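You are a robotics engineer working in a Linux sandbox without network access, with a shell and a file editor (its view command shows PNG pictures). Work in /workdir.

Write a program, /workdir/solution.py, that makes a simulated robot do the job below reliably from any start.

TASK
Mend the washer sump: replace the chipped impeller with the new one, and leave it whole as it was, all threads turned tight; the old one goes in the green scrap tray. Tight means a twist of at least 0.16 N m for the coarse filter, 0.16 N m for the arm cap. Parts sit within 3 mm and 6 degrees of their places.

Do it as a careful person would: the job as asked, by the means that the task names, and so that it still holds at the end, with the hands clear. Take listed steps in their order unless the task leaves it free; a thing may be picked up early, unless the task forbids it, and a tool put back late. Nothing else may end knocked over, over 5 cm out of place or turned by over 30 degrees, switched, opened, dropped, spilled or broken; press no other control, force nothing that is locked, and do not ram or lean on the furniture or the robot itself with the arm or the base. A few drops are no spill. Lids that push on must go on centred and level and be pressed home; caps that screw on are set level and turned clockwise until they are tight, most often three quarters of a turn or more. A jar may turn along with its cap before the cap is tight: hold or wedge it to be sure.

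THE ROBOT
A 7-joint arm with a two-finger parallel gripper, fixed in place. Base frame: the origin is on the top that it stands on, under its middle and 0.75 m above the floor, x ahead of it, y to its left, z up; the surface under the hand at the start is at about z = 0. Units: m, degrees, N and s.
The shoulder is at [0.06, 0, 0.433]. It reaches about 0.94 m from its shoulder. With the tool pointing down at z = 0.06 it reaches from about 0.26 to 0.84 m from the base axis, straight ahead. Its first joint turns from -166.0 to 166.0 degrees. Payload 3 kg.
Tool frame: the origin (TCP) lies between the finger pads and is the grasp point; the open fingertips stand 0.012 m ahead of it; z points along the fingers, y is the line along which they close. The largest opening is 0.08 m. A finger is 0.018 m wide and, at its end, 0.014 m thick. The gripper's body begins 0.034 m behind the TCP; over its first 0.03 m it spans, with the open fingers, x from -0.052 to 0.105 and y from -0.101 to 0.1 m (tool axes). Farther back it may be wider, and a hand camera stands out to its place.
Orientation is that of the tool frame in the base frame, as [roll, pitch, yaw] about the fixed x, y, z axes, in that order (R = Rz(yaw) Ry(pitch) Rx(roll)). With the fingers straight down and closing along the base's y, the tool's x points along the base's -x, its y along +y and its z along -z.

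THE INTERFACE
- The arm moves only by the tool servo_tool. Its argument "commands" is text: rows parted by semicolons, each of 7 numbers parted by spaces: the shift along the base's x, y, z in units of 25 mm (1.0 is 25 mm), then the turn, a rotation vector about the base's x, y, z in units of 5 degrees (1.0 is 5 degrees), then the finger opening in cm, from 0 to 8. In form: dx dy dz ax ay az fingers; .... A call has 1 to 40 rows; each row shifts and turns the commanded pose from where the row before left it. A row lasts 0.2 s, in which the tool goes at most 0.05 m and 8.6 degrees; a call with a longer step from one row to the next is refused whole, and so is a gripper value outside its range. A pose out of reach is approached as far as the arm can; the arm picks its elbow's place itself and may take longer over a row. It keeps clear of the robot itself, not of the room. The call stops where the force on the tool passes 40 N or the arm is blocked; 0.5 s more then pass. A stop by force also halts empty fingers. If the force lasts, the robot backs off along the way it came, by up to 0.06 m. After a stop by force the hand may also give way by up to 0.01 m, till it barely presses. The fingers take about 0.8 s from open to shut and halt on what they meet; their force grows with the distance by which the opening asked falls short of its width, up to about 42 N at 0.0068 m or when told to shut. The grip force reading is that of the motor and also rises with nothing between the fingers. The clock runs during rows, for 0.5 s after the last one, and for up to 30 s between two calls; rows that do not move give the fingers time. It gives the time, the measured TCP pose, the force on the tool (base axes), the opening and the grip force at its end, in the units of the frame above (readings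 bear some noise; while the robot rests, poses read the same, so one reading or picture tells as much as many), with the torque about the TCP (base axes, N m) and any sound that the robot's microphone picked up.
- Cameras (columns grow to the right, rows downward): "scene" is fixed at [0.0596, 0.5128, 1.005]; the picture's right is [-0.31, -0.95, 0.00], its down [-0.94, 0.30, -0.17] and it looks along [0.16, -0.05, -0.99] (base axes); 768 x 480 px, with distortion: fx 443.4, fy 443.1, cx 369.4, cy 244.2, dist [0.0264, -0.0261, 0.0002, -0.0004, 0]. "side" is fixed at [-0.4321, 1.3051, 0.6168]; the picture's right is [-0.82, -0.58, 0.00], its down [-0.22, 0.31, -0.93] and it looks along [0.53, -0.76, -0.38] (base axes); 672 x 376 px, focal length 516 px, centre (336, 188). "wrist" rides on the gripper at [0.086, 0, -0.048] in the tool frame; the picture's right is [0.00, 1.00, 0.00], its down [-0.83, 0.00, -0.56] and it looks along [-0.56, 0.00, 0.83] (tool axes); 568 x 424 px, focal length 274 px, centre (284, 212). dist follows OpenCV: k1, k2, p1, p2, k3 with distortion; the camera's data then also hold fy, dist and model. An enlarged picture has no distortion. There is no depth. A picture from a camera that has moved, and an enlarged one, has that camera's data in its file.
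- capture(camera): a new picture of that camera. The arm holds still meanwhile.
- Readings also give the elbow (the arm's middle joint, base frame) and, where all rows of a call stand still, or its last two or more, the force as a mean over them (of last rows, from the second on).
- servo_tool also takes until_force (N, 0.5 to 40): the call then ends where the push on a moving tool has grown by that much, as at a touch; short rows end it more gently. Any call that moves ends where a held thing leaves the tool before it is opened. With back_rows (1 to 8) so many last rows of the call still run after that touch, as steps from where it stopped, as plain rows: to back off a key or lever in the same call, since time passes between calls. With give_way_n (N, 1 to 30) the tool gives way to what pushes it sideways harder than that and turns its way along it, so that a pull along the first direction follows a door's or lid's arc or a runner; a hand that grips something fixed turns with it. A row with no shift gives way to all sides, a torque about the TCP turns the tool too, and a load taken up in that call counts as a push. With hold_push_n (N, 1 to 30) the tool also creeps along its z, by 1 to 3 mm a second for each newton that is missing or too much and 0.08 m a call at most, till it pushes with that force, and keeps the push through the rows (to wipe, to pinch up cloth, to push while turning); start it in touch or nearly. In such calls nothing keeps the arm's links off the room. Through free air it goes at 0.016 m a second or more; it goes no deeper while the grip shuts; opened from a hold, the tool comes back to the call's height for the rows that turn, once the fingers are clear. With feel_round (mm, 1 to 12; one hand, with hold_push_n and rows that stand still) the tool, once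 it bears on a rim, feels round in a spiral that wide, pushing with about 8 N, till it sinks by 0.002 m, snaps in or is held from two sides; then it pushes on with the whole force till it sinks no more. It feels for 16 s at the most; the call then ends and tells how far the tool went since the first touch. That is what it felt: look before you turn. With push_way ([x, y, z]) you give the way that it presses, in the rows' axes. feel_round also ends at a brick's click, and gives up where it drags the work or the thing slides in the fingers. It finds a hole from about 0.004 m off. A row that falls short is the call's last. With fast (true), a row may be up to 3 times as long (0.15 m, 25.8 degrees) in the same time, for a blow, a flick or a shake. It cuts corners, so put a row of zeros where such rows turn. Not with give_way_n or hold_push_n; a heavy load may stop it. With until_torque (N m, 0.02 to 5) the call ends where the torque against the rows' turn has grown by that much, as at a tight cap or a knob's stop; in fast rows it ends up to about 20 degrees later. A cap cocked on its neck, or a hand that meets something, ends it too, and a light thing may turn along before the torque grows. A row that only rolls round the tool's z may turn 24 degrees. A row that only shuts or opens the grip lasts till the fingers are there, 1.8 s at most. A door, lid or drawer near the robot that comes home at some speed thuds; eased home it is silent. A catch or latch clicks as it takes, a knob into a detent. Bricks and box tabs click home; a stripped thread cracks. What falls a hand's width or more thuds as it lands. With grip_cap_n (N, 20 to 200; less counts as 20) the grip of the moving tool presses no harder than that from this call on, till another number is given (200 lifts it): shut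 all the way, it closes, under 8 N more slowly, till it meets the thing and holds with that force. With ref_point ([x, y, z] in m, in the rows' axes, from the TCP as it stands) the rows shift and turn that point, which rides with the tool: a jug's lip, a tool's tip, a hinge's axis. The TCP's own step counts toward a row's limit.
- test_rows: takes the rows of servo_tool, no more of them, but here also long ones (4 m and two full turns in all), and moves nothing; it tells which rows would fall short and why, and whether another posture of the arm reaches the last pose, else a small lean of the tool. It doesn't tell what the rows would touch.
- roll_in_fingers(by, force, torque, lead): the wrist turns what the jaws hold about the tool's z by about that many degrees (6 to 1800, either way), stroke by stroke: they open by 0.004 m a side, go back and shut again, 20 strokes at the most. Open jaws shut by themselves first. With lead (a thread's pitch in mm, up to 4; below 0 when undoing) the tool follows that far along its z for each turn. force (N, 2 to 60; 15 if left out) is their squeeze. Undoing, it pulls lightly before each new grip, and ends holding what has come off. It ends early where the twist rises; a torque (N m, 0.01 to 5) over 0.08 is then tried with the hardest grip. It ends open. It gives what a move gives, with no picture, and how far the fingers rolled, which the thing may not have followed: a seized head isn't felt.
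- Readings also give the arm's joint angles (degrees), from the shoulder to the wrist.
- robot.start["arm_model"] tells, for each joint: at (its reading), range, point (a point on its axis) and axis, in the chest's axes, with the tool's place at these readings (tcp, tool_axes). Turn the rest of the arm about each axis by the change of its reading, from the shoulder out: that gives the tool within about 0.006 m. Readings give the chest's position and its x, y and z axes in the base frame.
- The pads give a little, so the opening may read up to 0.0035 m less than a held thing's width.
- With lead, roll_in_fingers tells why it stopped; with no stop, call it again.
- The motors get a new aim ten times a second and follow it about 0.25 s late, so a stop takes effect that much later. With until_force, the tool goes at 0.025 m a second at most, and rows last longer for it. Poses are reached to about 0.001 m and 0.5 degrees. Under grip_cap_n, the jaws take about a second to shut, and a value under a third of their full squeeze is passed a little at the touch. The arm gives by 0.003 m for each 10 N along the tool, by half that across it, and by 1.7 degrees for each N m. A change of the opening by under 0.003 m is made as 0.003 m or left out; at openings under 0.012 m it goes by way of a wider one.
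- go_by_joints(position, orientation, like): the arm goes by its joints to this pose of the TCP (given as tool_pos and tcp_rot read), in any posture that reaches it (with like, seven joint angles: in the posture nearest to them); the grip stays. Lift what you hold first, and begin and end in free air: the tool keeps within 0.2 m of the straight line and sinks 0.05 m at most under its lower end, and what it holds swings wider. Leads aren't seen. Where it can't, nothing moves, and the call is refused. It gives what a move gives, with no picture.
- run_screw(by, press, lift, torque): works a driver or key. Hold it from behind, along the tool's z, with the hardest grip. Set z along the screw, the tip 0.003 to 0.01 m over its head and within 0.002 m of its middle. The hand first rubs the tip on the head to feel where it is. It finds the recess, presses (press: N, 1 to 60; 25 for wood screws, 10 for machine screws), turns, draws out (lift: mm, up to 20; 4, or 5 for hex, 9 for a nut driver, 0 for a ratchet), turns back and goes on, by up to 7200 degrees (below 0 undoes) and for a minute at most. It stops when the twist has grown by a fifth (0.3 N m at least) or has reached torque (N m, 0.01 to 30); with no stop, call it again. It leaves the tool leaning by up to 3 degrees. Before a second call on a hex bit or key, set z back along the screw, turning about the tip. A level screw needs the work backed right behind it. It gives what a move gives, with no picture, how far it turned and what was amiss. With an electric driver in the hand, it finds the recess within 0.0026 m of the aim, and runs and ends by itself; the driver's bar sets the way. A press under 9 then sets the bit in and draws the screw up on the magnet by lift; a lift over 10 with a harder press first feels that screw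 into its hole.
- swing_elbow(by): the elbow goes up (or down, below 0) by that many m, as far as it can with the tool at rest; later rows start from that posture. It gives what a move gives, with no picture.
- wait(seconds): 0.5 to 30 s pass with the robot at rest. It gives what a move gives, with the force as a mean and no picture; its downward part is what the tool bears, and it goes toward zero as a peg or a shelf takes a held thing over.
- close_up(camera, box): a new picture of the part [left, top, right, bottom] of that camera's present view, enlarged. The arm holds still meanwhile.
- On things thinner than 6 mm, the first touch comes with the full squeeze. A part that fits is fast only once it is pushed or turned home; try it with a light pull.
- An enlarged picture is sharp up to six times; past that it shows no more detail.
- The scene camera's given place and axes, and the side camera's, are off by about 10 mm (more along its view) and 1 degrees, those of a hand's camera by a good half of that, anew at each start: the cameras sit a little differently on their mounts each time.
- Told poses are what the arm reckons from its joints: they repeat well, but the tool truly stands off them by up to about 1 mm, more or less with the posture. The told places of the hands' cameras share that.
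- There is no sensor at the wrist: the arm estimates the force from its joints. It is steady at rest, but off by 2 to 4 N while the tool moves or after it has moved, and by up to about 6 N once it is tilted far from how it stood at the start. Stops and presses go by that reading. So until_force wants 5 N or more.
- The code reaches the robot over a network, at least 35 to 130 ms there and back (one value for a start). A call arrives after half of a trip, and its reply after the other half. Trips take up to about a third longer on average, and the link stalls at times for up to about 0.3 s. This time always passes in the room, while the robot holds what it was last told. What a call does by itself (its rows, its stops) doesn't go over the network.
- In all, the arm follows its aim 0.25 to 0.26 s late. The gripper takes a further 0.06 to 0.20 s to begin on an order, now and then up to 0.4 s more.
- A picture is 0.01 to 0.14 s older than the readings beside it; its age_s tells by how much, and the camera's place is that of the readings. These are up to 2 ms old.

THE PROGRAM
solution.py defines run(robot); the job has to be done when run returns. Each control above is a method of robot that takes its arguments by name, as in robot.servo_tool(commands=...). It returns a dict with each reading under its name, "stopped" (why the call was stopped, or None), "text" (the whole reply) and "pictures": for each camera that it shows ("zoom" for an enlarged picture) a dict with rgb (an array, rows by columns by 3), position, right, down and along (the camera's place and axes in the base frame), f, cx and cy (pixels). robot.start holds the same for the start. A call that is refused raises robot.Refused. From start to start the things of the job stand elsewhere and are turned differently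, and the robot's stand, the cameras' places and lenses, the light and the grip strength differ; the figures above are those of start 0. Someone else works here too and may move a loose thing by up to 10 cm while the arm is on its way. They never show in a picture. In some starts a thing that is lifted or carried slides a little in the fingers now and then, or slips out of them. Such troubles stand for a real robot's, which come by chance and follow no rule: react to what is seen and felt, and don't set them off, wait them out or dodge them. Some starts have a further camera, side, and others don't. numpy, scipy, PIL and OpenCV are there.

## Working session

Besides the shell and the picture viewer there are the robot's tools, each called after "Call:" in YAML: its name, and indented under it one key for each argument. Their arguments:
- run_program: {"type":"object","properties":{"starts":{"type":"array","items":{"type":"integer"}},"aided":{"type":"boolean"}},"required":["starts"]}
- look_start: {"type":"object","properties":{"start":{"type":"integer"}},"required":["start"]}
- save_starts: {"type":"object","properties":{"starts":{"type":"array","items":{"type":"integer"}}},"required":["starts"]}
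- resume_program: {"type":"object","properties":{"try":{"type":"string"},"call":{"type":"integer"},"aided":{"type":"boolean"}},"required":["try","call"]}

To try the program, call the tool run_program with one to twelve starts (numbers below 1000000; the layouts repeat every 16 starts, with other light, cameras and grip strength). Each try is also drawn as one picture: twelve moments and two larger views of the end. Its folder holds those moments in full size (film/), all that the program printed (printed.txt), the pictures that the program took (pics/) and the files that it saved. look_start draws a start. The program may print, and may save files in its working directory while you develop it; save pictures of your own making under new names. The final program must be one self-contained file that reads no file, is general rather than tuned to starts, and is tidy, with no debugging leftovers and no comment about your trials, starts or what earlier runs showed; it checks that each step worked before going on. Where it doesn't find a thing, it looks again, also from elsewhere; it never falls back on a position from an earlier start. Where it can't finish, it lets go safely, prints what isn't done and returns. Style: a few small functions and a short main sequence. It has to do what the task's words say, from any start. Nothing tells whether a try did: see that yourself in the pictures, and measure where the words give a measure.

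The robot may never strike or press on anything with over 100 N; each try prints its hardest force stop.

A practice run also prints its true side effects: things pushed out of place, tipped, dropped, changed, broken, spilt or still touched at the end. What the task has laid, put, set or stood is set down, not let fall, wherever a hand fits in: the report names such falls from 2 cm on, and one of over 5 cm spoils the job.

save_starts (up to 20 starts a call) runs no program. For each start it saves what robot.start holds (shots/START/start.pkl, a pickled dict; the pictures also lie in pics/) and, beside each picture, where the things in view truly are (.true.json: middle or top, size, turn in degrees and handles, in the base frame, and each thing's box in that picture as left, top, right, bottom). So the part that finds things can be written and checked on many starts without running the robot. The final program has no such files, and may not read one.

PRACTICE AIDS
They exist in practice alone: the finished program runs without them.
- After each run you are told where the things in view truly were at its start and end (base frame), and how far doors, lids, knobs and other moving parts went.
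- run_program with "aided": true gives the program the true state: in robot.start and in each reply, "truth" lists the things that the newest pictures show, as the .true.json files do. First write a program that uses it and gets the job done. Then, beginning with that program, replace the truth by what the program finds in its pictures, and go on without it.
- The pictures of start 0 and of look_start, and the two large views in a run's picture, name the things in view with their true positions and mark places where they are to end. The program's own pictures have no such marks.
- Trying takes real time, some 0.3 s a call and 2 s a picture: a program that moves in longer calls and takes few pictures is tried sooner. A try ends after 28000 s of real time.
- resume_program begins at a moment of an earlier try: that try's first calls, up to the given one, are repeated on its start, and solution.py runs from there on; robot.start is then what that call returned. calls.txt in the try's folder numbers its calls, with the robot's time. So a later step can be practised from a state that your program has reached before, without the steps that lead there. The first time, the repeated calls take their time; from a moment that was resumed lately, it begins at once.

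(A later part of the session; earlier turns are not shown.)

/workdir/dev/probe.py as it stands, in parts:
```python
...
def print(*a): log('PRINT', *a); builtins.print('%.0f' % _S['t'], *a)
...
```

Call:
resume_program:
  try: "025_start107"
  call: 104
  aided: true

```text
start 107: the program ran to its end; ended at 387 s after 35 calls; force stops 0; side effects: dw cover is still touched; picture: runs/028_start107/film.png
truly, at the start (base frame, m): new impeller middle [0.535, 0.306, 0.025], turned 67.0 degrees; flat sieve middle [0.472, 0.019, 0.08], turned -135.0 degrees; fine filter middle [0.443, 0.042, 0.053], turned -135.0 degrees; bearing ring middle [0.418, -0.035, 0.085], turned -135.0 degrees; spray arm middle [0.418, -0.035, 0.107], turned -135.0 degrees; coarse filter middle [0.443, 0.042, 0.06], turned -135.0 degrees; arm cap middle [0.418, -0.035, 0.125], turned -135.0 degrees; scrap tray top [0.666, 0.178, 0.016], turned -135.0 degrees
truly, at the end (base frame, m): new impeller middle [0.535, 0.306, 0.025], turned 67.0 degrees; flat sieve middle [0.31, -0.199, 0.024], turned -75.0 degrees; fine filter middle [0.343, 0.273, 0.029], turned -135.0 degrees; bearing ring middle [0.471, 0.401, 0.013], turned -144.0 degrees; spray arm middle [0.351, 0.422, 0.009], turned -135.0 degrees; pump cover middle [0.522, 0.07, 0.054], turned -135.0 degrees; coarse filter middle [0.415, 0.344, 0.036], turned 46.0 degrees; arm cap middle [0.52, 0.452, 0.009], turned 46.0 degrees; scrap tray top [0.666, 0.178, 0.016], turned -135.0 degrees; washer sump middle [0.472, 0.019, 0.07], turned -135.0 degrees; dishwasher sump board middle [0.521, -0.03, 0.006], turned -135.0 degrees; green scrap tray middle [0.666, 0.178, 0.023], turned -135.0 degrees;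 leaflet middle [0.632, -0.141, 0.145], turned -135.0 degrees
start [0.5226, 0.0702, 0.0642] F [1.5, 0.8, 0.2]  
up [0.5226, 0.0702, 0.0656] F [1.4, 1.4, 0.9]  
up [0.522, 0.0701, 0.0666] F [1.6, -0.9, -0.8]  
up [0.5222, 0.0701, 0.0674] F [1.0, 0.9, -1.2]  
up [0.5223, 0.0703, 0.0685] F [-0.5, -1.1, -1.5]  
up [0.5225, 0.0702, 0.0696] F [0.4, 1.8, -1.5]  
up [0.5225, 0.0703, 0.071] F [0.4, 1.8, -1.7]  
up [0.5223, 0.0701, 0.0723] F [0.8, 1.2, -1.0]  
up [0.5223, 0.0701, 0.0731] F [0.9, 0.3, -1.9]  
up [0.5223, 0.07, 0.0747] F [0.1, 1.0, -1.5]  
down [0.5223, 0.07, 0.0735] F [0.3, 1.3, -0.6]  
down [0.5222, 0.0701, 0.0725] F [0.5, 1.5, -0.2]  
down [0.5223, 0.0699, 0.0712] F [0.5, 1.2, -0.6]  
down [0.5223, 0.07, 0.0702] F [0.6, 1.4, -0.7]  
down [0.5222, 0.0699, 0.0692] F [0.3, 1.5, -0.7]  
down [0.5221, 0.0697, 0.0679] F [0.3, 1.0, 0.4]  
down [0.5222, 0.0698, 0.0669] F [0.2, 1.1, 0.3]  
down [0.5223, 0.0699, 0.0658] F [0.3, 1.1, 0.4]  
down [0.5226, 0.0699, 0.0655] F [-0.5, 0.5, 4.4]  
down [0.5225, 0.0702, 0.0654] F [-0.1, -0.5, 5.9]  
down [0.5227, 0.0701, 0.0654] F [-2.4, 0.5, 8.6]  
down [0.5228, 0.0702, 0.0653] F [-3.2, -1.1, 14.1]  
down [0.5229, 0.0701, 0.0654] F [-5.7, 0.3, 17.5]  
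down [0.5229, 0.0702, 0.0653] F [-5.2, -1.7, 19.6]  
up [0.5229, 0.0702, 0.0654] F [-4.3, -1.6, 17.2]  
up [0.5229, 0.0703, 0.0654] F [-3.5, -1.4, 14.5]  
up [0.5229, 0.0703, 0.0654] F [-2.5, -1.2, 11.8]  
up [0.5228, 0.0703, 0.0655] F [-0.3, -0.4, 6.3]  
up [0.5228, 0.0702, 0.0655] F [-1.0, 0.3, 4.4]  
up [0.5224, 0.0703, 0.0656] F [0.4, 0.8, 0.4]  
up [0.5225, 0.0704, 0.0665] F [-0.1, 0.9, -0.7]  
up [0.5224, 0.0701, 0.0675] F [-0.2, 0.8, -0.8]  
up [0.5222, 0.0702, 0.0687] F [0.9, 0.6, -1.3]  
up [0.5224, 0.0701, 0.07] F [0.5, -0.3, -2.0]  
up [0.5222, 0.0701, 0.071] F [1.0, -0.9, -1.6]  
up [0.5222, 0.0701, 0.0728] F [1.5, -0.1, -2.2]
```

```bash
cd /workdir; cat > solution.py <<'E'
def run(robot):
    def show(tag, r):
        print(tag, r['tool_pos'], r['tcp_rot'], 'F', r['ft_force'], r['ft_torque'], r['gripper_width'], r['stopped'] or '', [l for l in r['text'].splitlines() if 'sound' in l] or '')
    def mv(tag, row, f=0, n=1):
        show(tag, robot.servo_tool(commands=';'.join([row + ' %s' % f] * n + ['0 0 0 0 0 0 %s' % f] * 3)))
    def test():
        for i in range(3): mv('up', '0 0 0.08 0 0 0')
        mv('down', '0 0 -0.24 0 0 0')
    show('start', robot.start)
    test()
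    mv('open', '0 0 0 0 0 0', 3.8)
    mv('shift', '0.008 -0.044 0 0 0 0', 3.8)
    mv('shut', '0 0 0 0 0 0', 0)
    test()
    mv('twist', '0 0 0 0 0 -1', n=2)
    mv('twist', '0 0 0 0 0 1', n=4)
    mv('twist', '0 0 0 0 0 -1', n=2)
    test()
E
```

```text
(no output)
```

Call:
resume_program:
  try: "025_start106"
  call: 104
  aided: true

```text
start 106: the program ran to its end; ended at 364 s after 18 calls; force stops 1, the hardest at 40 N; side effects: dw cover is still touched; picture: runs/029_start106/film.png
truly, at the start (base frame, m): new impeller middle [0.514, 0.309, 0.025], turned 18.0 degrees; flat sieve middle [0.472, 0.019, 0.08], turned -135.0 degrees; fine filter middle [0.443, 0.042, 0.053], turned -135.0 degrees; bearing ring middle [0.418, -0.035, 0.085], turned -135.0 degrees; spray arm middle [0.418, -0.035, 0.107], turned -135.0 degrees; coarse filter middle [0.443, 0.042, 0.06], turned -135.0 degrees; arm cap middle [0.418, -0.035, 0.125], turned -135.0 degrees; scrap tray top [0.666, 0.178, 0.016], turned -135.0 degrees
truly, at the end (base frame, m): new impeller middle [0.514, 0.309, 0.025], turned 18.0 degrees; flat sieve middle [0.31, -0.202, 0.024], turned -75.0 degrees; fine filter middle [0.345, 0.273, 0.029], turned -135.0 degrees; bearing ring middle [0.471, 0.402, 0.013], turned -135.0 degrees; spray arm middle [0.352, 0.422, 0.009], turned -135.0 degrees; pump cover middle [0.524, 0.07, 0.047], turned -135.0 degrees; coarse filter middle [0.415, 0.345, 0.036], turned 46.0 degrees; arm cap middle [0.521, 0.451, 0.009], turned 44.0 degrees; scrap tray top [0.666, 0.178, 0.016], turned -135.0 degrees; washer sump middle [0.472, 0.019, 0.07], turned -135.0 degrees; dishwasher sump board middle [0.521, -0.031, 0.006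], turned -135.0 degrees; green scrap tray middle [0.666, 0.178, 0.023], turned -135.0 degrees; leaflet middle [0.632, -0.141, 0.145], turned -135.0 degrees
start [0.5223, 0.0711, 0.0637] [-180.0, -0.2, 135.6] F [-0.5, -1.8, 2.6] [0.11, 0.0, 0.15] 0.0189  
up [0.5218, 0.0709, 0.0638] [180.0, -0.2, 135.7] F [-0.9, -0.4, -2.9] [-0.03, 0.01, 0.15] 0.0189  
up [0.5218, 0.071, 0.0641] [179.9, -0.2, 135.7] F [-0.8, -1.8, -8.3] [0.05, 0.02, 0.17] 0.0189  
up [0.5227, 0.0705, 0.0667] [179.7, -0.2, 135.6] F [-1.0, -2.3, -9.5] [0.29, -0.03, 0.02] 0.0189  
down [0.5235, 0.0716, 0.0638] [-179.9, -0.2, 135.6] F [-1.0, -0.7, 1.2] [-0.01, 0.2, 0.07] 0.0189 stopped in row 3: the force on the tool passed its limit at 40 N (the readings are from after the stop); the commanded pose is now the measured one 
open [0.5235, 0.0716, 0.0638] [-179.9, -0.2, 135.7] F [0.3, -1.4, 0.9] [0.16, 0.01, 0.01] 0.0378  
shift [0.5232, 0.0701, 0.0637] [-179.9, -0.2, 135.7] F [-0.6, -1.4, 1.2] [0.15, -0.01, 0.03] 0.0378  
shut [0.5236, 0.0705, 0.0638] [-180.0, -0.2, 135.7] F [2.4, 0.5, 1.3] [0.19, 0.09, 0.01] 0.0189  
up [0.5236, 0.0705, 0.0638] [-180.0, -0.2, 135.7] F [2.9, -0.3, -3.7] [0.18, 0.03, 0.02] 0.0189  
up [0.5231, 0.0708, 0.0639] [-180.0, -0.2, 135.8] F [3.4, 0.3, -8.2] [0.2, -0.01, 0.05] 0.0189  
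up [0.523, 0.0697, 0.0662] [179.8, -0.2, 135.6] F [-0.6, -1.4, -10.2] [0.25, -0.01, -0.07] 0.0189  
down [0.5245, 0.0702, 0.0654] [180.0, 0.1, 135.6] F [0.1, -2.1, 4.4] [0.01, 0.08, -0.06] 0.0189  
twist [0.5243, 0.07, 0.0654] [180.0, -0.1, 125.6] F [-0.8, -1.1, 4.1] [0.01, -0.07, -0.06] 0.0189  
twist [0.5243, 0.0706, 0.0653] [-179.9, -0.1, 145.5] F [-1.3, -1.9, 3.7] [0.04, -0.3, -0.09] 0.0189  
twist [0.5241, 0.07, 0.0653] [-180.0, -0.2, 135.6] F [0.1, -1.5, 5.2] [0.0, -0.07, -0.02] 0.0189  
up [0.524, 0.07, 0.0655] [-180.0, -0.4, 135.7] F [0.7, -1.2, 1.6] [0.02, 0.02, 0.0] 0.0189  
up [0.5241, 0.0701, 0.068] [-180.0, -0.4, 135.7] F [0.4, -0.6, 1.5] [-0.03, -0.03, 0.0] 0.0189  
up [0.524, 0.07, 0.0696] [-180.0, -0.4, 135.7] F [0.4, -0.7, 1.5] [-0.02, -0.01, 0.01] 0.0189  
down [0.524, 0.07, 0.0652] [179.9, -0.2, 135.7] F [0.2, -0.5, 6.0] [-0.06, 0.06, 0.03] 0.0189
```

```bash
cd /workdir; grep -h "truth pump cover" runs/023_start*/log.txt | cut -c1-120 | sed 's/  */ /g' | head -70; grep -h -A14 "> insert pump" runs/023_start4/log.txt | cut -c1-150; ls pics | head -50
```

```text
 322.7 c101 truth pump cover [-71.1 -0. 44.9] yaw -0 tilt 0
 334.7 c108 truth pump cover [ -50.5 -150.1 76.9] yaw 30 tilt 1
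 347.6 c115 truth pump cover [ -49.5 -149.1 30.9] yaw 30 tilt 0
 413.1 c154 truth pump cover [-71.1 -2. 100.9] yaw -0 tilt 1
 422.3 c161 truth pump cover [-71.1 -1. 45.9] yaw -0 tilt 0
 328.9 c99 truth pump cover [-71.6 0.7 46.2] yaw 0 tilt 0
 340.9 c106 truth pump cover [ -50.2 -149.2 81.2] yaw 0 tilt 1
 378.5 c129 truth pump cover [ -50.2 -149.2 32.2] yaw -1 tilt 0
 436.3 c164 truth pump cover [-72.6 1.7 78.2] yaw 0 tilt 0
 445.4 c171 truth pump cover [-71.6 0.7 47.2] yaw -2 tilt 0
 321.8 c95 truth pump cover [-72. -0.2 45.2] yaw 0 tilt 0
 348.3 c107 truth pump cover [ -40.2 -150.8 79.2] yaw 0 tilt 0
 361.6 c114 truth pump cover [ -40.9 -150.1 31.2] yaw 0 tilt 0
 426.4 c153 truth pump cover [-71.3 -0.9 77.2] yaw 1 tilt 0
 435.7 c160 truth pump cover [-71.3 0.5 46.2] yaw 0 tilt 0
 332.7 c100 truth pump cover [-72.4 0.8 44.8] yaw -0 tilt 0
 345.3 c107 truth pump cover [ -50.4 -150.2 80.8] yaw -0 tilt 0
 358.3 c114 truth pump cover [ -51.4 -149.2 30.8] yaw -0 tilt 0
 422.4 c153 truth pump cover [-71.4 0.8 76.8] yaw -0 tilt 0
 431.7 c160 truth pump cover [-72.4 0.8 45.8] yaw -0 tilt 0
 324.5 c100 truth pump cover [-72. 0. 45.2] yaw -0 tilt 0
 336.4 c107 truth pump cover [ -50.2 -150. 83.2] yaw -0 tilt 0
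 349.2 c114 truth pump cover [ -50.2 -149. 31.2] yaw -0 tilt 0
 410.9 c153 truth pump cover [-72. -1. 79.2] yaw -0 tilt 0
 420.1 c160 truth pump cover [-72. 0. 46.2] yaw -0 tilt 0
 317.8 c96 truth pump cover [-71.5 -1.4 44. ] yaw -0 tilt 0
 343.6 c108 truth pump cover [ -49.1 -149.9 80. ] yaw -0 tilt 0
 380.7 c131 truth pump cover [ -49.8 -150.6 30. ] yaw -0 tilt 0
 434.2 c156 truth pump cover [-72.2 -0.7 106. ] yaw -0 tilt 1
 443.6 c163 truth pump cover [-72.2 -0.7 45. ] yaw -0 tilt 0
 311.5 c96 truth pump cover [-71. -1.8 44. ] yaw 0 tilt 0
 337.3 c108 truth pump cover [ -9.9 -151.5 79. ] yaw -1 tilt 0
 375.3 c131 truth pump cover [ -9.2 -149.4 30. ] yaw 0 tilt 0
 452.0 c173 truth pump cover [-71.7 -1. 77. ] yaw 0 tilt 1
 460.9 c180 truth pump cover [-71.7 -1. 45. ] yaw 0 tilt 0
 320.2 c95 truth pump cover [-71.7 -0.7 44.6] yaw -0 tilt 0
 346.6 c107 truth pump cover [ -69.8 -149.9 82.6] yaw -1 tilt 0
 386.1 c130 truth pump cover [ -70.5 -149.2 30.6] yaw -1 tilt 0
 424.6 c153 truth pump cover [-71. -1.4 100.6] yaw -1 tilt 1
 434.6 c160 truth pump cover [-72.4 -0. 45.6] yaw -0 tilt 0
 422.9 c150    > insert pump cover(-40.4 -149.9 22.3 y-0.1 t0.2)
 426.4 c153      PIC 32 wrist (-71.0 -0.7 94.3 y-269.9 t179.8) [16.6, 30.2, -5.3, 139.5, 14.0, 10.9, 43.2]
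 426.4 c153         truth pump cover [-71.3  -0.9  77.2] yaw 1 tilt 0
 426.4 c153      = fit pump cover(-70.8 -0.7 58.8 y0.1 t0.2) -> q0.44 n132 (-71.1 -1.7 59.1 y0.1 t0.2)  
 426.4 c153      in hand True [ 1.   0.2 -0.3] [ 0. -0. -0.]
 429.5 c155      = lower (-71.4 0.7 64.7 y-270.0 t180.0) 12 -> 0.66  
 431.0 c156      = lower (-71.4 0.7 62.7 y-270.0 t180.0) 12 -> 0.66  stopped in row 4: the force on the tool changed by
 432.4 c157    < insert -> None  
 432.4 c157    > is_seated pump cover(-72.0 0.1 28.2 y0.0 t0.1)
 435.7 c160      PIC 33 wrist (0.5 -20.4 199.8 y-270.0 t179.9) [20.8, 4.1, -15.3, 156.7, 3.1, 19.2, 47.6]
 435.7 c160         truth pump cover [-71.3   0.5  46.2] yaw 0 tilt 0
 435.7 c160      = fit sump(0.3 -0.3 0.0 y0.0 t0.0) -> q0.34 n1017 (0.4 -0.3 -0.0 y0.0 t0.0)  
 435.7 c160      = fit pump cover(-72.0 0.1 28.2 y0.0 t0.1) -> q0.51 n155 (-71.1 -0.2 28.0 y0.0 t0.1)  
 435.7 c160    < is_seated -> True  
 435.7 c160  < put_on -> True [1.9s] 
all_scene.png
all_side.png
all_wrist.png
leaf.png
m.png
m2.png
v.png
v1.png
```

View /workdir/pics/leaf.png

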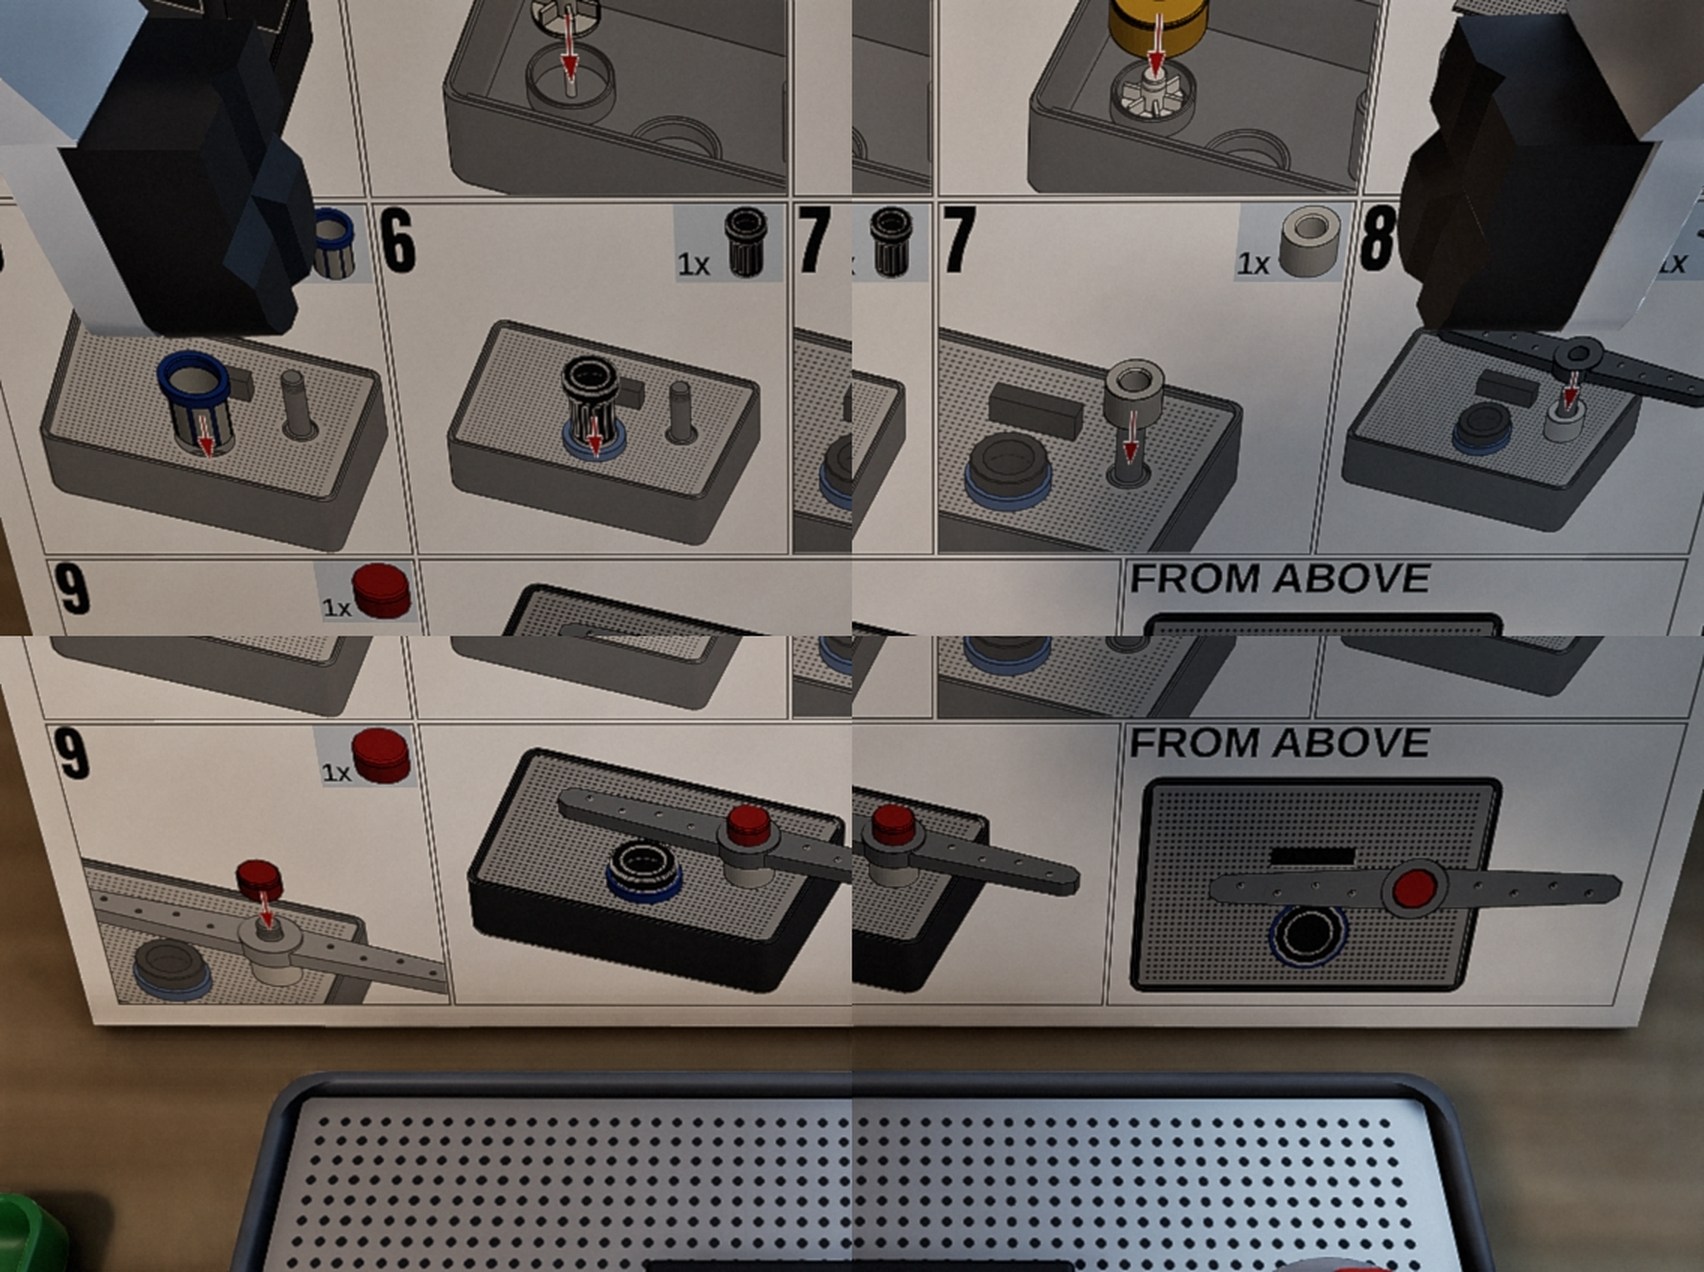

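```bash
cd /workdir; cat > solution.py <<'E'
def run(robot):
    def show(tag, r):
        print(tag, r['tool_pos'], r['tcp_rot'], 'F', r['ft_force'], r['stopped'] or '', [l for l in r['text'].splitlines() if 'sound' in l] or '')
    def mv(tag, row, f=0, n=1):
        show(tag, robot.servo_tool(commands=';'.join([row + ' %s' % f] * n + ['0 0 0 0 0 0 %s' % f] * 3)))
    show('start', robot.start)
    mv('up', '0 0 0.1 0 0 0', n=4)
    mv('down', '0 0 -0.1 0 0 0', n=4)
    for i in range(8): mv('down', '0 0 -0.05 0 0 0')
    mv('tw', '0 0 0 0 0 -1', n=3)
    mv('tw', '0 0 0 0 0 1', n=6)
    mv('tw', '0 0 0 0 0 -1', n=3)
    for i in range(8): mv('up', '0 0 0.08 0 0 0')
E
```

```text
(no output)
```

Call:
resume_program:
  try: "025_start107"
  call: 104
  aided: true

```text
start 107: the program ran to its end; ended at 371 s after 21 calls; force stops 0; side effects: dw cover is still touched; picture: runs/030_start107/film.png
truly, at the start (base frame, m): new impeller middle [0.535, 0.306, 0.025], turned 67.0 degrees; flat sieve middle [0.472, 0.019, 0.08], turned -135.0 degrees; fine filter middle [0.443, 0.042, 0.053], turned -135.0 degrees; bearing ring middle [0.418, -0.035, 0.085], turned -135.0 degrees; spray arm middle [0.418, -0.035, 0.107], turned -135.0 degrees; coarse filter middle [0.443, 0.042, 0.06], turned -135.0 degrees; arm cap middle [0.418, -0.035, 0.125], turned -135.0 degrees; scrap tray top [0.666, 0.178, 0.016], turned -135.0 degrees
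truly, at the end (base frame, m): new impeller middle [0.535, 0.306, 0.025], turned 67.0 degrees; flat sieve middle [0.31, -0.199, 0.024], turned -75.0 degrees; fine filter middle [0.343, 0.273, 0.029], turned -135.0 degrees; bearing ring middle [0.471, 0.401, 0.013], turned -144.0 degrees; spray arm middle [0.351, 0.422, 0.009], turned -135.0 degrees; pump cover middle [0.522, 0.072, 0.05], turned -138.0 degrees; coarse filter middle [0.415, 0.344, 0.036], turned 46.0 degrees; arm cap middle [0.52, 0.452, 0.009], turned 46.0 degrees; scrap tray top [0.666, 0.178, 0.016], turned -135.0 degrees; washer sump middle [0.471, 0.02, 0.073], turned -135.0 degrees; dishwasher sump board middle [0.521, -0.03, 0.006], turned -135.0 degrees; green scrap tray middle [0.666, 0.178, 0.023], turned -135.0 degrees; leaflet middle [0.632, -0.141, 0.145], turned -135.0 degrees
start [0.5226, 0.0702, 0.0642] [-179.9, 0.0, 135.3] F [1.5, 0.8, 0.2]  
up [0.5223, 0.0703, 0.0744] [-179.9, 0.0, 135.3] F [0.4, 2.2, -2.2]  
down [0.5224, 0.07, 0.0658] [-179.9, 0.1, 135.3] F [0.5, -0.5, 3.1]  
down [0.5226, 0.0699, 0.0657] [-179.9, 0.0, 135.3] F [-0.8, 0.4, 5.7]  
down [0.5227, 0.0699, 0.0657] [-179.9, 0.0, 135.3] F [-2.0, 0.4, 8.6]  
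down [0.5227, 0.07, 0.0656] [-179.9, 0.1, 135.3] F [-2.7, -1.5, 13.5]  
down [0.5228, 0.0701, 0.0656] [-179.9, 0.1, 135.3] F [-3.3, -1.5, 16.3]  
down [0.5229, 0.0701, 0.0655] [-179.9, 0.1, 135.2] F [-4.3, -1.9, 18.8]  
down [0.5229, 0.0702, 0.0654] [-179.8, 0.1, 135.2] F [-4.9, -2.1, 21.4]  
down [0.5227, 0.0698, 0.0644] [-179.9, 0.1, 135.2] F [-4.6, -1.6, 22.1]  
down [0.5228, 0.0699, 0.0644] [-179.9, 0.1, 135.2] F [-6.8, -1.9, 28.0]  
tw [0.523, 0.0691, 0.0637] [-179.9, 0.1, 120.5] F [-5.7, -2.8, 25.4]  
tw [0.523, 0.0698, 0.0623] [180.0, 0.2, 150.3] F [-5.2, -2.3, 19.8]  
tw [0.5234, 0.0693, 0.0622] [-179.9, 0.3, 135.4] F [-2.6, -3.6, 19.4]  
up [0.5234, 0.0693, 0.0622] [-179.9, 0.3, 135.4] F [-1.5, -3.0, 16.7]  
up [0.5234, 0.0693, 0.0622] [-180.0, 0.3, 135.3] F [0.4, -2.8, 11.3]  
up [0.5234, 0.0694, 0.0623] [-180.0, 0.4, 135.3] F [2.4, -2.7, 6.0]  
up [0.5234, 0.0694, 0.0623] [-180.0, 0.4, 135.3] F [4.3, -2.4, 0.6]  
up [0.5221, 0.0701, 0.062] [-180.0, 0.3, 135.5] F [4.0, 0.4, -6.6]  
up [0.5218, 0.0705, 0.063] [179.8, 0.3, 135.4] F [0.8, 1.1, -9.2]  
up [0.5227, 0.0705, 0.0653] [179.4, 0.3, 135.3] F [1.4, 2.0, -11.4]  
up [0.5224, 0.0704, 0.0671] [179.2, 0.3, 135.4] F [-0.1, -0.5, -13.4]
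```

```bash
cd /workdir
cat > dev/x_head.py <<'E'
import numpy as np
from scipy.spatial.transform import Rotation
class X:
    def __init__(s, robot): s.r = robot; s.last = robot.start; s.f = 0; s.F0 = np.array(robot.start['ft_force'])
    def show(s, tag, r, quiet=False):
        s.last = r
        if not quiet: print(tag, np.round(np.array(r['tool_pos'])*1000, 1), r['tcp_rot'], 'F', r['ft_force'], r['ft_torque'], (r['stopped'] or '')[:60], [l for l in r['text'].splitlines() if 'sound' in l] or '')
    def mv(s, tag, rows, still=3, quiet=False, **k):
        rows = [list(r) + [0] * (6 - len(r)) for r in rows] + [[0] * 6] * still
        s.show(tag, s.r.servo_tool(commands=';'.join(' '.join('%.4f' % v for v in [*np.divide(r[:3], 25), *np.divide(r[3:], 5), s.f]) for r in rows), **k), quiet)
    def truth(s, *names):
        r = s.r.capture(camera='wrist'); print('   truth', [(t['name'][:6], t.get('centre'), t.get('yaw')) for t in r.get('truth', []) if t['name'] in names])
    @property
    def z(s): return s.last['tool_pos'][2] * 1000
    @property
    def F(s): return s.last['ft_force'][2]
E
cat dev/x_head.py > solution.py; cat >> solution.py <<'E'
def run(robot):
    x = X(robot)
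    def press():
        x.mv('', [(0,0,-1.5)]*20, still=0, until_force=6, quiet=True)
        x.mv('touch', [])
        x.mv('press', [(0,0,-1)]*16, still=0, until_force=28)
        x.mv('rest', [])
        while x.F > 2: x.mv('', [(0,0,min(x.F*.3, 3))], quiet=True)
        x.mv('unloaded', [])
    def pull(n=7):
        while x.F > -n+2.5 and x.z < 70: x.mv('', [(0,0,1)], quiet=True)
        x.mv('pulled', [])
    x.mv('up', [(0,0,2.5)]*3)
    press(); pull()
    for a in (5, -10, 5): x.mv('twist', [(0,0,0,0,0,a/2)]*4)
    for a in (1, -2, 1): x.mv('rock', [(0,0,0,a*.707,a*.707,0)]*2)
    for a in (1, -2, 1): x.mv('rock2', [(0,0,0,a*.707,-a*.707,0)]*2)
    for a in (1, -2, 1): x.mv('side', [(a*.707,a*.707,0)]*2)
    x.truth('pump cover', 'washer sump')
    x.mv('jerk', [(0,0,6)])
    x.truth('pump cover', 'washer sump')
E
```

```text
(no output)
```

Call:
resume_program:
  try: "025_start107"
  call: 104
  aided: true

```text
start 107: the program ran to its end; ended at 375 s after 24 calls; force stops 0; side effects: dw cover is still touched; picture: runs/031_start107/film.png
truly, at the start (base frame, m): new impeller middle [0.535, 0.306, 0.025], turned 67.0 degrees; flat sieve middle [0.472, 0.019, 0.08], turned -135.0 degrees; fine filter middle [0.443, 0.042, 0.053], turned -135.0 degrees; bearing ring middle [0.418, -0.035, 0.085], turned -135.0 degrees; spray arm middle [0.418, -0.035, 0.107], turned -135.0 degrees; coarse filter middle [0.443, 0.042, 0.06], turned -135.0 degrees; arm cap middle [0.418, -0.035, 0.125], turned -135.0 degrees; scrap tray top [0.666, 0.178, 0.016], turned -135.0 degrees
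truly, at the end (base frame, m): new impeller middle [0.535, 0.306, 0.025], turned 67.0 degrees; flat sieve middle [0.31, -0.199, 0.024], turned -75.0 degrees; fine filter middle [0.343, 0.273, 0.029], turned -135.0 degrees; bearing ring middle [0.471, 0.401, 0.013], turned -144.0 degrees; spray arm middle [0.351, 0.422, 0.009], turned -135.0 degrees; pump cover middle [0.522, 0.071, 0.049], turned -127.0 degrees; coarse filter middle [0.415, 0.344, 0.036], turned 46.0 degrees; arm cap middle [0.52, 0.452, 0.009], turned 46.0 degrees; scrap tray top [0.666, 0.178, 0.016], turned -135.0 degrees; washer sump middle [0.471, 0.019, 0.073], turned -135.0 degrees; dishwasher sump board middle [0.521, -0.03, 0.006], turned -135.0 degrees; green scrap tray middle [0.666, 0.178, 0.023], turned -135.0 degrees; leaflet middle [0.632, -0.141, 0.145], turned -135.0 degrees
up [522.4  70.2  71.4] [-179.9, 0.0, 135.3] F [2.1, 2.4, -2.3] [-0.26, 0.13, 0.02]  
touch [522.6  69.8  65.8] [-179.9, 0.0, 135.3] F [0.3, 0.8, 0.5] [-0.14, 0.16, 0.06]  
press [522.3  69.9  64.4] [-179.9, 0.0, 135.3] F [-0.3, -0.2, 0.4] [-0.11, 0.25, 0.01] stopped in row 11: the force on the tool changed by as much  
rest [522.3  69.9  64.4] [-179.9, 0.0, 135.3] F [-0.8, -0.1, -0.3] [-0.11, 0.26, 0.0]  
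unloaded [522.3  69.9  64.4] [-179.9, 0.0, 135.3] F [-1.0, 0.2, 0.2] [-0.12, 0.27, 0.01]  
pulled [522.3  70.   64.4] [-180.0, 0.0, 135.3] F [1.1, 0.7, -6.2] [-0.1, 0.24, 0.02]  
twist [522.1  70.4  64.5] [-180.0, 0.2, 145.2] F [1.7, 0.7, -5.7] [-0.17, 0.34, -0.11]  
twist [522.   70.4  64.9] [-179.9, 0.0, 125.6] F [0.7, 2.4, -6.2] [-0.23, 0.29, 0.1]  
twist [522.   70.3  64.9] [-179.8, 0.1, 135.1] F [2.4, 1.6, -6.9] [-0.37, 0.38, -0.03]  
rock [522.1  70.1  65. ] [-179.9, -1.8, 135.3] F [1.5, 1.7, -6.8] [-0.55, 0.19, -0.02]  
rock [521.9  70.4  65. ] [-180.0, 2.0, 135.3] F [0.1, -1.5, -5.6] [-0.11, 0.29, -0.01]  
rock [522.   70.3  65. ] [179.9, 0.5, 135.2] F [0.9, 2.1, -6.1] [-0.36, 0.19, -0.21]  
rock2 [521.9  70.1  65.2] [178.7, 0.0, 135.0] F [-0.5, 0.9, -6.1] [-0.55, 0.52, -0.24]  
rock2 [522.3  70.3  65.2] [-178.6, 0.2, 135.2] F [-2.1, -1.9, -6.4] [0.03, 0.03, 0.0]  
rock2 [522.2  70.2  65.4] [-179.4, 0.2, 135.1] F [1.2, 0.7, -6.6] [-0.21, 0.2, 0.0]  
side [522.3  70.3  65.3] [-179.3, 0.2, 135.1] F [-3.8, -1.9, -2.5] [-0.22, 0.18, 0.02]  
side [522.2  70.2  65.3] [-179.4, 0.2, 135.1] F [2.8, 2.7, -4.5] [-0.22, 0.18, -0.01]  
side [522.2  70.2  65.3] [-179.4, 0.3, 135.1] F [1.1, 1.6, -3.3] [-0.23, 0.16, -0.01]  
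   truth [('pump c', [0.523, 0.07, 0.046], -128.0), ('washer', [0.472, 0.019, 0.07], -135.0)]
jerk [521.4  70.4  69.4] [179.7, 0.2, 135.1] F [-1.0, 0.3, -11.4] [-0.16, 0.21, -0.12]  
   truth [('pump c', [0.522, 0.071, 0.049], -127.0), ('washer', [0.471, 0.019, 0.073], -135.0)]
```

```bash
cd /workdir; cat >> dev/x_head.py <<'E'
    def press(x):
        x.mv('', [(0,0,-1.5)]*20, still=0, until_force=6, quiet=True)
        x.mv('press', [(0,0,-1)]*16, still=0, until_force=28)
    def test(x, tag='test'):
        z, F = x.z, x.F
        x.mv('', [(0,0,1)]*3, quiet=True); free = x.z - z > 1.8
        print('  ', tag, 'FREE' if free else 'fast', 'dz %.1f dF %.1f' % (x.z - z, x.F - F))
        if not free: x.mv('', [(0,0,-1)]*3, quiet=True)
        return free
    def grip(x, f, **k):
        x.f = f; x.mv('', [], quiet=True, **k)
E
cat dev/x_head.py > solution.py; cat >> solution.py <<'E'
def run(robot):
    x = X(robot)
    x.mv('push', [(0,0,-1)]*2); x.mv('back', [(0,0,1)]*2)
    if x.test('after small push'): x.press(); x.test('after press')
    a = np.radians(135.3 + 90); y = np.array([np.cos(a), np.sin(a), 0])
    for off in (0, 1, -1, 2, -2, 3):
        x.grip(3.8); x.mv('', [off * y], quiet=True); x.grip(0); x.show('shut %s' % off, x.last)
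        free = x.test('regrip')
        x.truth('pump cover', 'washer sump')
        if free: x.press()
        x.grip(3.8); p = np.array([522.4, 70.0, 64.4]) - np.array(x.last['tool_pos']) * 1000; x.mv('', [p], quiet=True)
E
```

```text
(no output)
```

Call:
resume_program:
  try: "025_start107"
  call: 104
  aided: true

```text
start 107: the program ran to its end; ended at 411 s after 52 calls; force stops 0; side effects: none; picture: runs/032_start107/film.png
truly, at the start (base frame, m): new impeller middle [0.535, 0.306, 0.025], turned 67.0 degrees; flat sieve middle [0.472, 0.019, 0.08], turned -135.0 degrees; fine filter middle [0.443, 0.042, 0.053], turned -135.0 degrees; bearing ring middle [0.418, -0.035, 0.085], turned -135.0 degrees; spray arm middle [0.418, -0.035, 0.107], turned -135.0 degrees; coarse filter middle [0.443, 0.042, 0.06], turned -135.0 degrees; arm cap middle [0.418, -0.035, 0.125], turned -135.0 degrees; scrap tray top [0.666, 0.178, 0.016], turned -135.0 degrees
truly, at the end (base frame, m): new impeller middle [0.535, 0.306, 0.025], turned 67.0 degrees; flat sieve middle [0.31, -0.199, 0.024], turned -75.0 degrees; fine filter middle [0.343, 0.273, 0.029], turned -135.0 degrees; bearing ring middle [0.471, 0.401, 0.013], turned -144.0 degrees; spray arm middle [0.351, 0.422, 0.009], turned -135.0 degrees; pump cover middle [0.522, 0.07, 0.046], turned -135.0 degrees; coarse filter middle [0.415, 0.344, 0.036], turned 46.0 degrees; arm cap middle [0.52, 0.452, 0.009], turned 46.0 degrees; scrap tray top [0.666, 0.178, 0.016], turned -135.0 degrees; washer sump middle [0.471, 0.019, 0.07], turned -135.0 degrees; dishwasher sump board middle [0.521, -0.03, 0.006], turned -135.0 degrees; green scrap tray middle [0.666, 0.178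, 0.023], turned -135.0 degrees; leaflet middle [0.632, -0.141, 0.145], turned -135.0 degrees
push [522.3  69.9  64.1] [-179.9, 0.0, 135.3] F [-0.4, 0.3, 4.0] [-0.25, 0.35, 0.16]  
back [522.3  69.8  64.4] [-179.9, 0.0, 135.3] F [1.1, 0.5, 0.9] [-0.25, 0.35, 0.15]  
   after small push fast dz 0.0 dF -9.1
shut 0 [522.3  69.8  64.4] [-179.9, 0.0, 135.3] F [2.1, 1.2, -0.5] [-0.23, 0.35, 0.13]  
   regrip fast dz 0.1 dF -9.2
   truth [('pump c', [0.522, 0.07, 0.046], -135.0), ('washer', [0.471, 0.019, 0.07], -135.0)]
shut 1 [522.5  69.6  64.5] [180.0, 0.0, 135.4] F [3.3, 2.0, -0.5] [-0.36, 0.39, 0.05]  
   regrip fast dz 0.0 dF -9.3
   truth [('pump c', [0.522, 0.07, 0.046], -135.0), ('washer', [0.471, 0.019, 0.07], -135.0)]
shut -1 [522.3  69.7  64. ] [-179.8, 0.0, 135.4] F [-0.6, -0.9, -1.0] [-0.37, 0.42, -0.02]  
   regrip fast dz 0.1 dF -8.3
   truth [('pump c', [0.522, 0.071, 0.046], -135.0), ('washer', [0.471, 0.02, 0.07], -135.0)]
shut 2 [522.1  69.4  64.7] [-179.9, 0.0, 135.4] F [2.5, 1.7, 0.1] [-0.08, 0.15, 0.11]  
   regrip fast dz 0.1 dF -8.0
   truth [('pump c', [0.522, 0.07, 0.046], -135.0), ('washer', [0.471, 0.019, 0.07], -135.0)]
shut -2 [522.2  69.7  64.5] [-179.7, -0.1, 135.3] F [-1.8, -1.5, 0.5] [-0.31, 0.26, -0.02]  
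   regrip fast dz 0.0 dF -7.2
   truth [('pump c', [0.522, 0.071, 0.046], -135.0), ('washer', [0.471, 0.019, 0.07], -135.0)]
shut 3 [521.6  69.9  64.4] [179.7, -0.1, 135.4] F [0.8, 3.4, -0.4] [-0.14, 0.0, 0.11]  
   regrip fast dz 0.0 dF -7.8
   truth [('pump c', [0.522, 0.07, 0.046], -135.0), ('washer', [0.471, 0.019, 0.07], -135.0)]
```

```bash
cd /workdir; cat dev/x_head.py > solution.py; cat >> solution.py <<'E'
def run(robot):
    x = X(robot)
    home = np.array([522.4, 70.0, 64.2])
    def pos(): return np.array(x.last['tool_pos']) * 1000
    def relatch(hard):
        x.mv('', [(0,0,-1)]*20, still=0, until_force=6, quiet=True)
        x.grip(3.8); x.mv('', [home - pos() + (0,0,1.2*hard)], quiet=True); x.grip(0)
        if hard: x.press()
    def pull(tag, step, n, still=2):
        out = []
        for i in range(n):
            x.mv('', [step], quiet=True, still=still); out.append('%.1f/%.1f' % (x.z, x.F))
        print(tag, ' '.join(out), 'FREE' if x.F > -5 else 'fast'); return x.F > -5
    x.mv('push', [(0,0,-1)]*2); x.mv('back', [(0,0,1)]*2)
    free = pull('slow', (0,0,1), 9); relatch(free)
    free = pull('2mm', (0,0,2), 5); relatch(free)
    free = pull('side+x', (.5,0,2), 5); relatch(free)
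    free = pull('tilt a', (0,0,2,.5,-.5,0), 5); x.mv('', [(0,0,0,-2.5,2.5,0)], quiet=True); relatch(free)
    free = pull('tilt b', (0,0,2,-.5,.5,0), 5); x.mv('', [(0,0,0,2.5,-2.5,0)], quiet=True); relatch(free)
    free = pull('twist', (0,0,2,0,0,8), 5); x.mv('', [(0,0,0,0,0,-8)]*5, quiet=True); relatch(free)
    x.truth('pump cover', 'washer sump')
E
```

```text
(no output)
```

Call:
resume_program:
  try: "025_start107"
  call: 104
  aided: true

```text
start 107: the program ran to its end; ended at 441 s after 70 calls; force stops 0; side effects: dw cover is still touched; picture: runs/033_start107/film.png
truly, at the start (base frame, m): new impeller middle [0.535, 0.306, 0.025], turned 67.0 degrees; flat sieve middle [0.472, 0.019, 0.08], turned -135.0 degrees; fine filter middle [0.443, 0.042, 0.053], turned -135.0 degrees; bearing ring middle [0.418, -0.035, 0.085], turned -135.0 degrees; spray arm middle [0.418, -0.035, 0.107], turned -135.0 degrees; coarse filter middle [0.443, 0.042, 0.06], turned -135.0 degrees; arm cap middle [0.418, -0.035, 0.125], turned -135.0 degrees; scrap tray top [0.666, 0.178, 0.016], turned -135.0 degrees
truly, at the end (base frame, m): new impeller middle [0.535, 0.306, 0.025], turned 67.0 degrees; flat sieve middle [0.31, -0.199, 0.024], turned -75.0 degrees; fine filter middle [0.343, 0.273, 0.029], turned -135.0 degrees; bearing ring middle [0.471, 0.401, 0.013], turned -144.0 degrees; spray arm middle [0.351, 0.422, 0.009], turned -135.0 degrees; pump cover middle [0.524, 0.07, 0.046], turned -138.0 degrees; coarse filter middle [0.415, 0.344, 0.036], turned 46.0 degrees; arm cap middle [0.52, 0.452, 0.009], turned 46.0 degrees; scrap tray top [0.666, 0.178, 0.016], turned -135.0 degrees; washer sump middle [0.473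, 0.019, 0.07], turned -135.0 degrees; dishwasher sump board middle [0.521, -0.03, 0.006], turned -135.0 degrees; green scrap tray middle [0.666, 0.178, 0.023], turned -135.0 degrees; leaflet middle [0.632, -0.141, 0.145], turned -135.0 degrees
push [522.3  69.9  64.1] [-179.9, 0.0, 135.3] F [-0.4, 0.3, 4.0] [-0.25, 0.35, 0.16]  
back [522.3  69.8  64.4] [-179.9, 0.0, 135.3] F [1.1, 0.5, 0.9] [-0.25, 0.35, 0.15]  
slow 64.4/-0.4 64.4/-1.4 64.4/-4.3 64.5/-6.3 66.0/-7.8 66.3/-11.0 68.2/-11.9 68.7/-12.2 69.5/-12.8 fast
2mm 64.6/-6.3 64.9/-9.2 66.4/-11.3 72.8/-0.9 73.8/-1.7 FREE
press [522.   70.   64.7] [-180.0, 0.0, 135.3] F [1.4, 1.1, 1.3] [-0.14, 0.35, 0.04] stopped in row 11: the force on the tool changed by as much  
side+x 64.7/-5.9 65.7/-11.5 67.6/-12.5 69.0/-13.0 71.7/-12.5 fast
tilt a 65.0/-4.0 68.1/-0.9 70.1/-1.4 71.9/-1.5 74.1/-1.4 FREE
press [522.9  70.8  63.9] [180.0, 0.1, 135.2] F [2.4, 2.2, 1.5] [-0.23, 0.23, -0.12] stopped in row 13: the force on the tool changed by as much  
tilt b 63.9/0.7 64.3/-4.7 65.7/-5.0 68.4/-13.1 69.9/-14.1 fast
twist 66.0/-1.3 68.4/-1.7 70.4/-2.2 71.9/-0.8 74.3/-2.7 FREE
press [522.6  70.5  64. ] [180.0, 0.2, 135.3] F [1.8, 1.1, 1.7] [-0.45, 0.56, 0.07] stopped in row 13: the force on the tool changed by as much  
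   truth [('pump c', [0.524, 0.07, 0.046], -138.0), ('washer', [0.473, 0.019, 0.07], -135.0)]
```

```bash
cd /workdir; cat >> dev/x_head.py <<'E'
    def pos(x): return np.array(x.last['tool_pos']) * 1000
    def goto(x, p, rot=None):
        r = (Rotation.from_euler('xyz', rot, degrees=True) * Rotation.from_euler('xyz', x.last['tcp_rot'], degrees=True).inv()).as_rotvec(degrees=True) if rot is not None else np.zeros(3)
        n = int(max(np.abs(r).max() / 6, np.abs(p - x.pos()).max() / 10)) + 1
        x.mv('', [np.r_[p - x.pos(), r] / n] * n, quiet=True)
    def reset(x, home, rot=(180, 0, 135.3)):
        x.mv('', [(0,0,-1)]*20, still=0, until_force=7, quiet=True)
        x.grip(3.8); x.goto(home + (0,0,1), rot); x.grip(0)
        x.mv('', [(0,0,-1)]*16, still=0, until_force=30, quiet=True)
        x.grip(3.8); x.goto(home, rot); x.grip(0)
    def seq(x, tag, *calls, **k):
        out = ['(%.1f/%.1f)' % (x.z, x.F)]
        for rows in calls:
            x.mv('', rows, quiet=True, still=2, **k); out.append('%.1f/%.1f' % (x.z, x.F))
        print(tag, ' '.join(out), 'FREE' if x.F > -5 else 'fast'); return x.F > -5
E
cat dev/x_head.py > solution.py; cat >> solution.py <<'E'
def run(robot):
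    x = X(robot)
    home = np.array([522.4, 70.0, 64.2])
    U = lambda d: (0,0,d)
    T = lambda d, k=.3: (0,0,d,d*k*.707,-d*k*.707,0)
    for rep in range(2):
        x.reset(home); x.seq('smooth', [U(5)]*2)
        x.reset(home); x.seq('follow', [U(3)], [T(2)], [T(2)], [T(2)], [T(2)])
        x.reset(home); x.seq('overtilt', [U(3)], [T(2,.7)], [T(2,.7)], [T(2,.7)])
        x.reset(home); x.seq('twist', [U(6)], [(0,0,0,0,0,8)]*2, [(0,0,0,0,0,-8)]*4, [U(3)])
        x.reset(home); x.seq('rock', [U(6)], [(0,0,0,1,1,0)]*2, [(0,0,0,-1,-1,0)]*4, [(0,0,0,1,1,0)]*2, [(0,0,0,1,-1,0)]*2, [(0,0,0,-1,1,0)]*4)
        x.reset(home); x.seq('jerks', [U(8)], [U(-4)], [U(4)], [U(-4)], [U(4)], [U(-4)], [U(4)])
    x.truth('pump cover', 'washer sump')
E
```

```text
(no output)
```

Call:
resume_program:
  try: "025_start107"
  call: 104
  aided: true

```text
start 107: the program ran to its end; ended at 572 s after 151 calls; force stops 0; side effects: dw cover is still touched; picture: runs/034_start107/film.png
truly, at the start (base frame, m): new impeller middle [0.535, 0.306, 0.025], turned 67.0 degrees; flat sieve middle [0.472, 0.019, 0.08], turned -135.0 degrees; fine filter middle [0.443, 0.042, 0.053], turned -135.0 degrees; bearing ring middle [0.418, -0.035, 0.085], turned -135.0 degrees; spray arm middle [0.418, -0.035, 0.107], turned -135.0 degrees; coarse filter middle [0.443, 0.042, 0.06], turned -135.0 degrees; arm cap middle [0.418, -0.035, 0.125], turned -135.0 degrees; scrap tray top [0.666, 0.178, 0.016], turned -135.0 degrees
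truly, at the end (base frame, m): new impeller middle [0.536, 0.306, 0.025], turned 67.0 degrees; flat sieve middle [0.31, -0.199, 0.024], turned -75.0 degrees; fine filter middle [0.343, 0.273, 0.029], turned -135.0 degrees; bearing ring middle [0.471, 0.401, 0.013], turned -144.0 degrees; spray arm middle [0.351, 0.422, 0.009], turned -135.0 degrees; pump cover middle [0.517, 0.076, 0.054], turned -167.0 degrees; coarse filter middle [0.415, 0.344, 0.036], turned 46.0 degrees; arm cap middle [0.52, 0.452, 0.009], turned 46.0 degrees; scrap tray top [0.666, 0.178, 0.016], turned -135.0 degrees; washer sump middle [0.468, 0.023, 0.07], turned -133.0 degrees; dishwasher sump board middle [0.521, -0.03, 0.006], turned -135.0 degrees; green scrap tray middle [0.666, 0.178, 0.023], turned -135.0 degrees; leaflet middle [0.632, -0.141, 0.145], turned -135.0 degrees
smooth (63.9/0.5) 74.1/-1.9 FREE
follow (63.8/0.0) 63.8/-8.9 65.4/-10.4 67.9/-11.3 69.8/-10.0 71.7/-10.4 fast
overtilt (64.5/-0.9) 64.7/-8.8 69.1/-2.7 70.3/-2.8 73.6/0.2 FREE
twist (63.9/-0.7) 70.0/-1.7 69.8/-1.8 69.7/-1.0 72.7/-0.8 FREE
rock (63.7/0.5) 69.9/-2.3 70.0/0.5 70.6/2.0 70.5/-0.4 71.0/2.4 70.2/-0.6 FREE
jerks (63.3/-0.7) 71.6/-1.9 67.9/-1.1 71.7/-0.5 67.9/0.2 72.0/-2.7 67.4/-0.2 71.7/-1.4 FREE
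smooth (64.3/-0.1) 73.9/-1.9 FREE
follow (63.9/-0.6) 63.9/-7.3 69.3/-2.3 71.3/-0.9 73.2/-0.4 74.6/-0.8 FREE
overtilt (64.0/1.0) 64.0/-6.0 69.1/-2.1 70.3/-3.5 73.8/-1.0 FREE
twist (64.4/-0.6) 70.1/-2.4 70.1/-2.2 70.8/1.2 72.8/-0.7 FREE
rock (64.4/-0.1) 70.5/-1.5 69.7/-1.6 70.0/-2.2 69.9/0.3 69.8/-0.5 70.5/-0.3 FREE
jerks (63.6/0.1) 71.6/-1.6 67.4/-0.2 72.0/-1.9 67.3/-0.8 72.0/-2.1 67.4/0.2 72.0/-1.8 FREE
   truth [('pump c', [0.517, 0.076, 0.054], -167.0), ('washer', [0.468, 0.023, 0.07], -133.0)]
```

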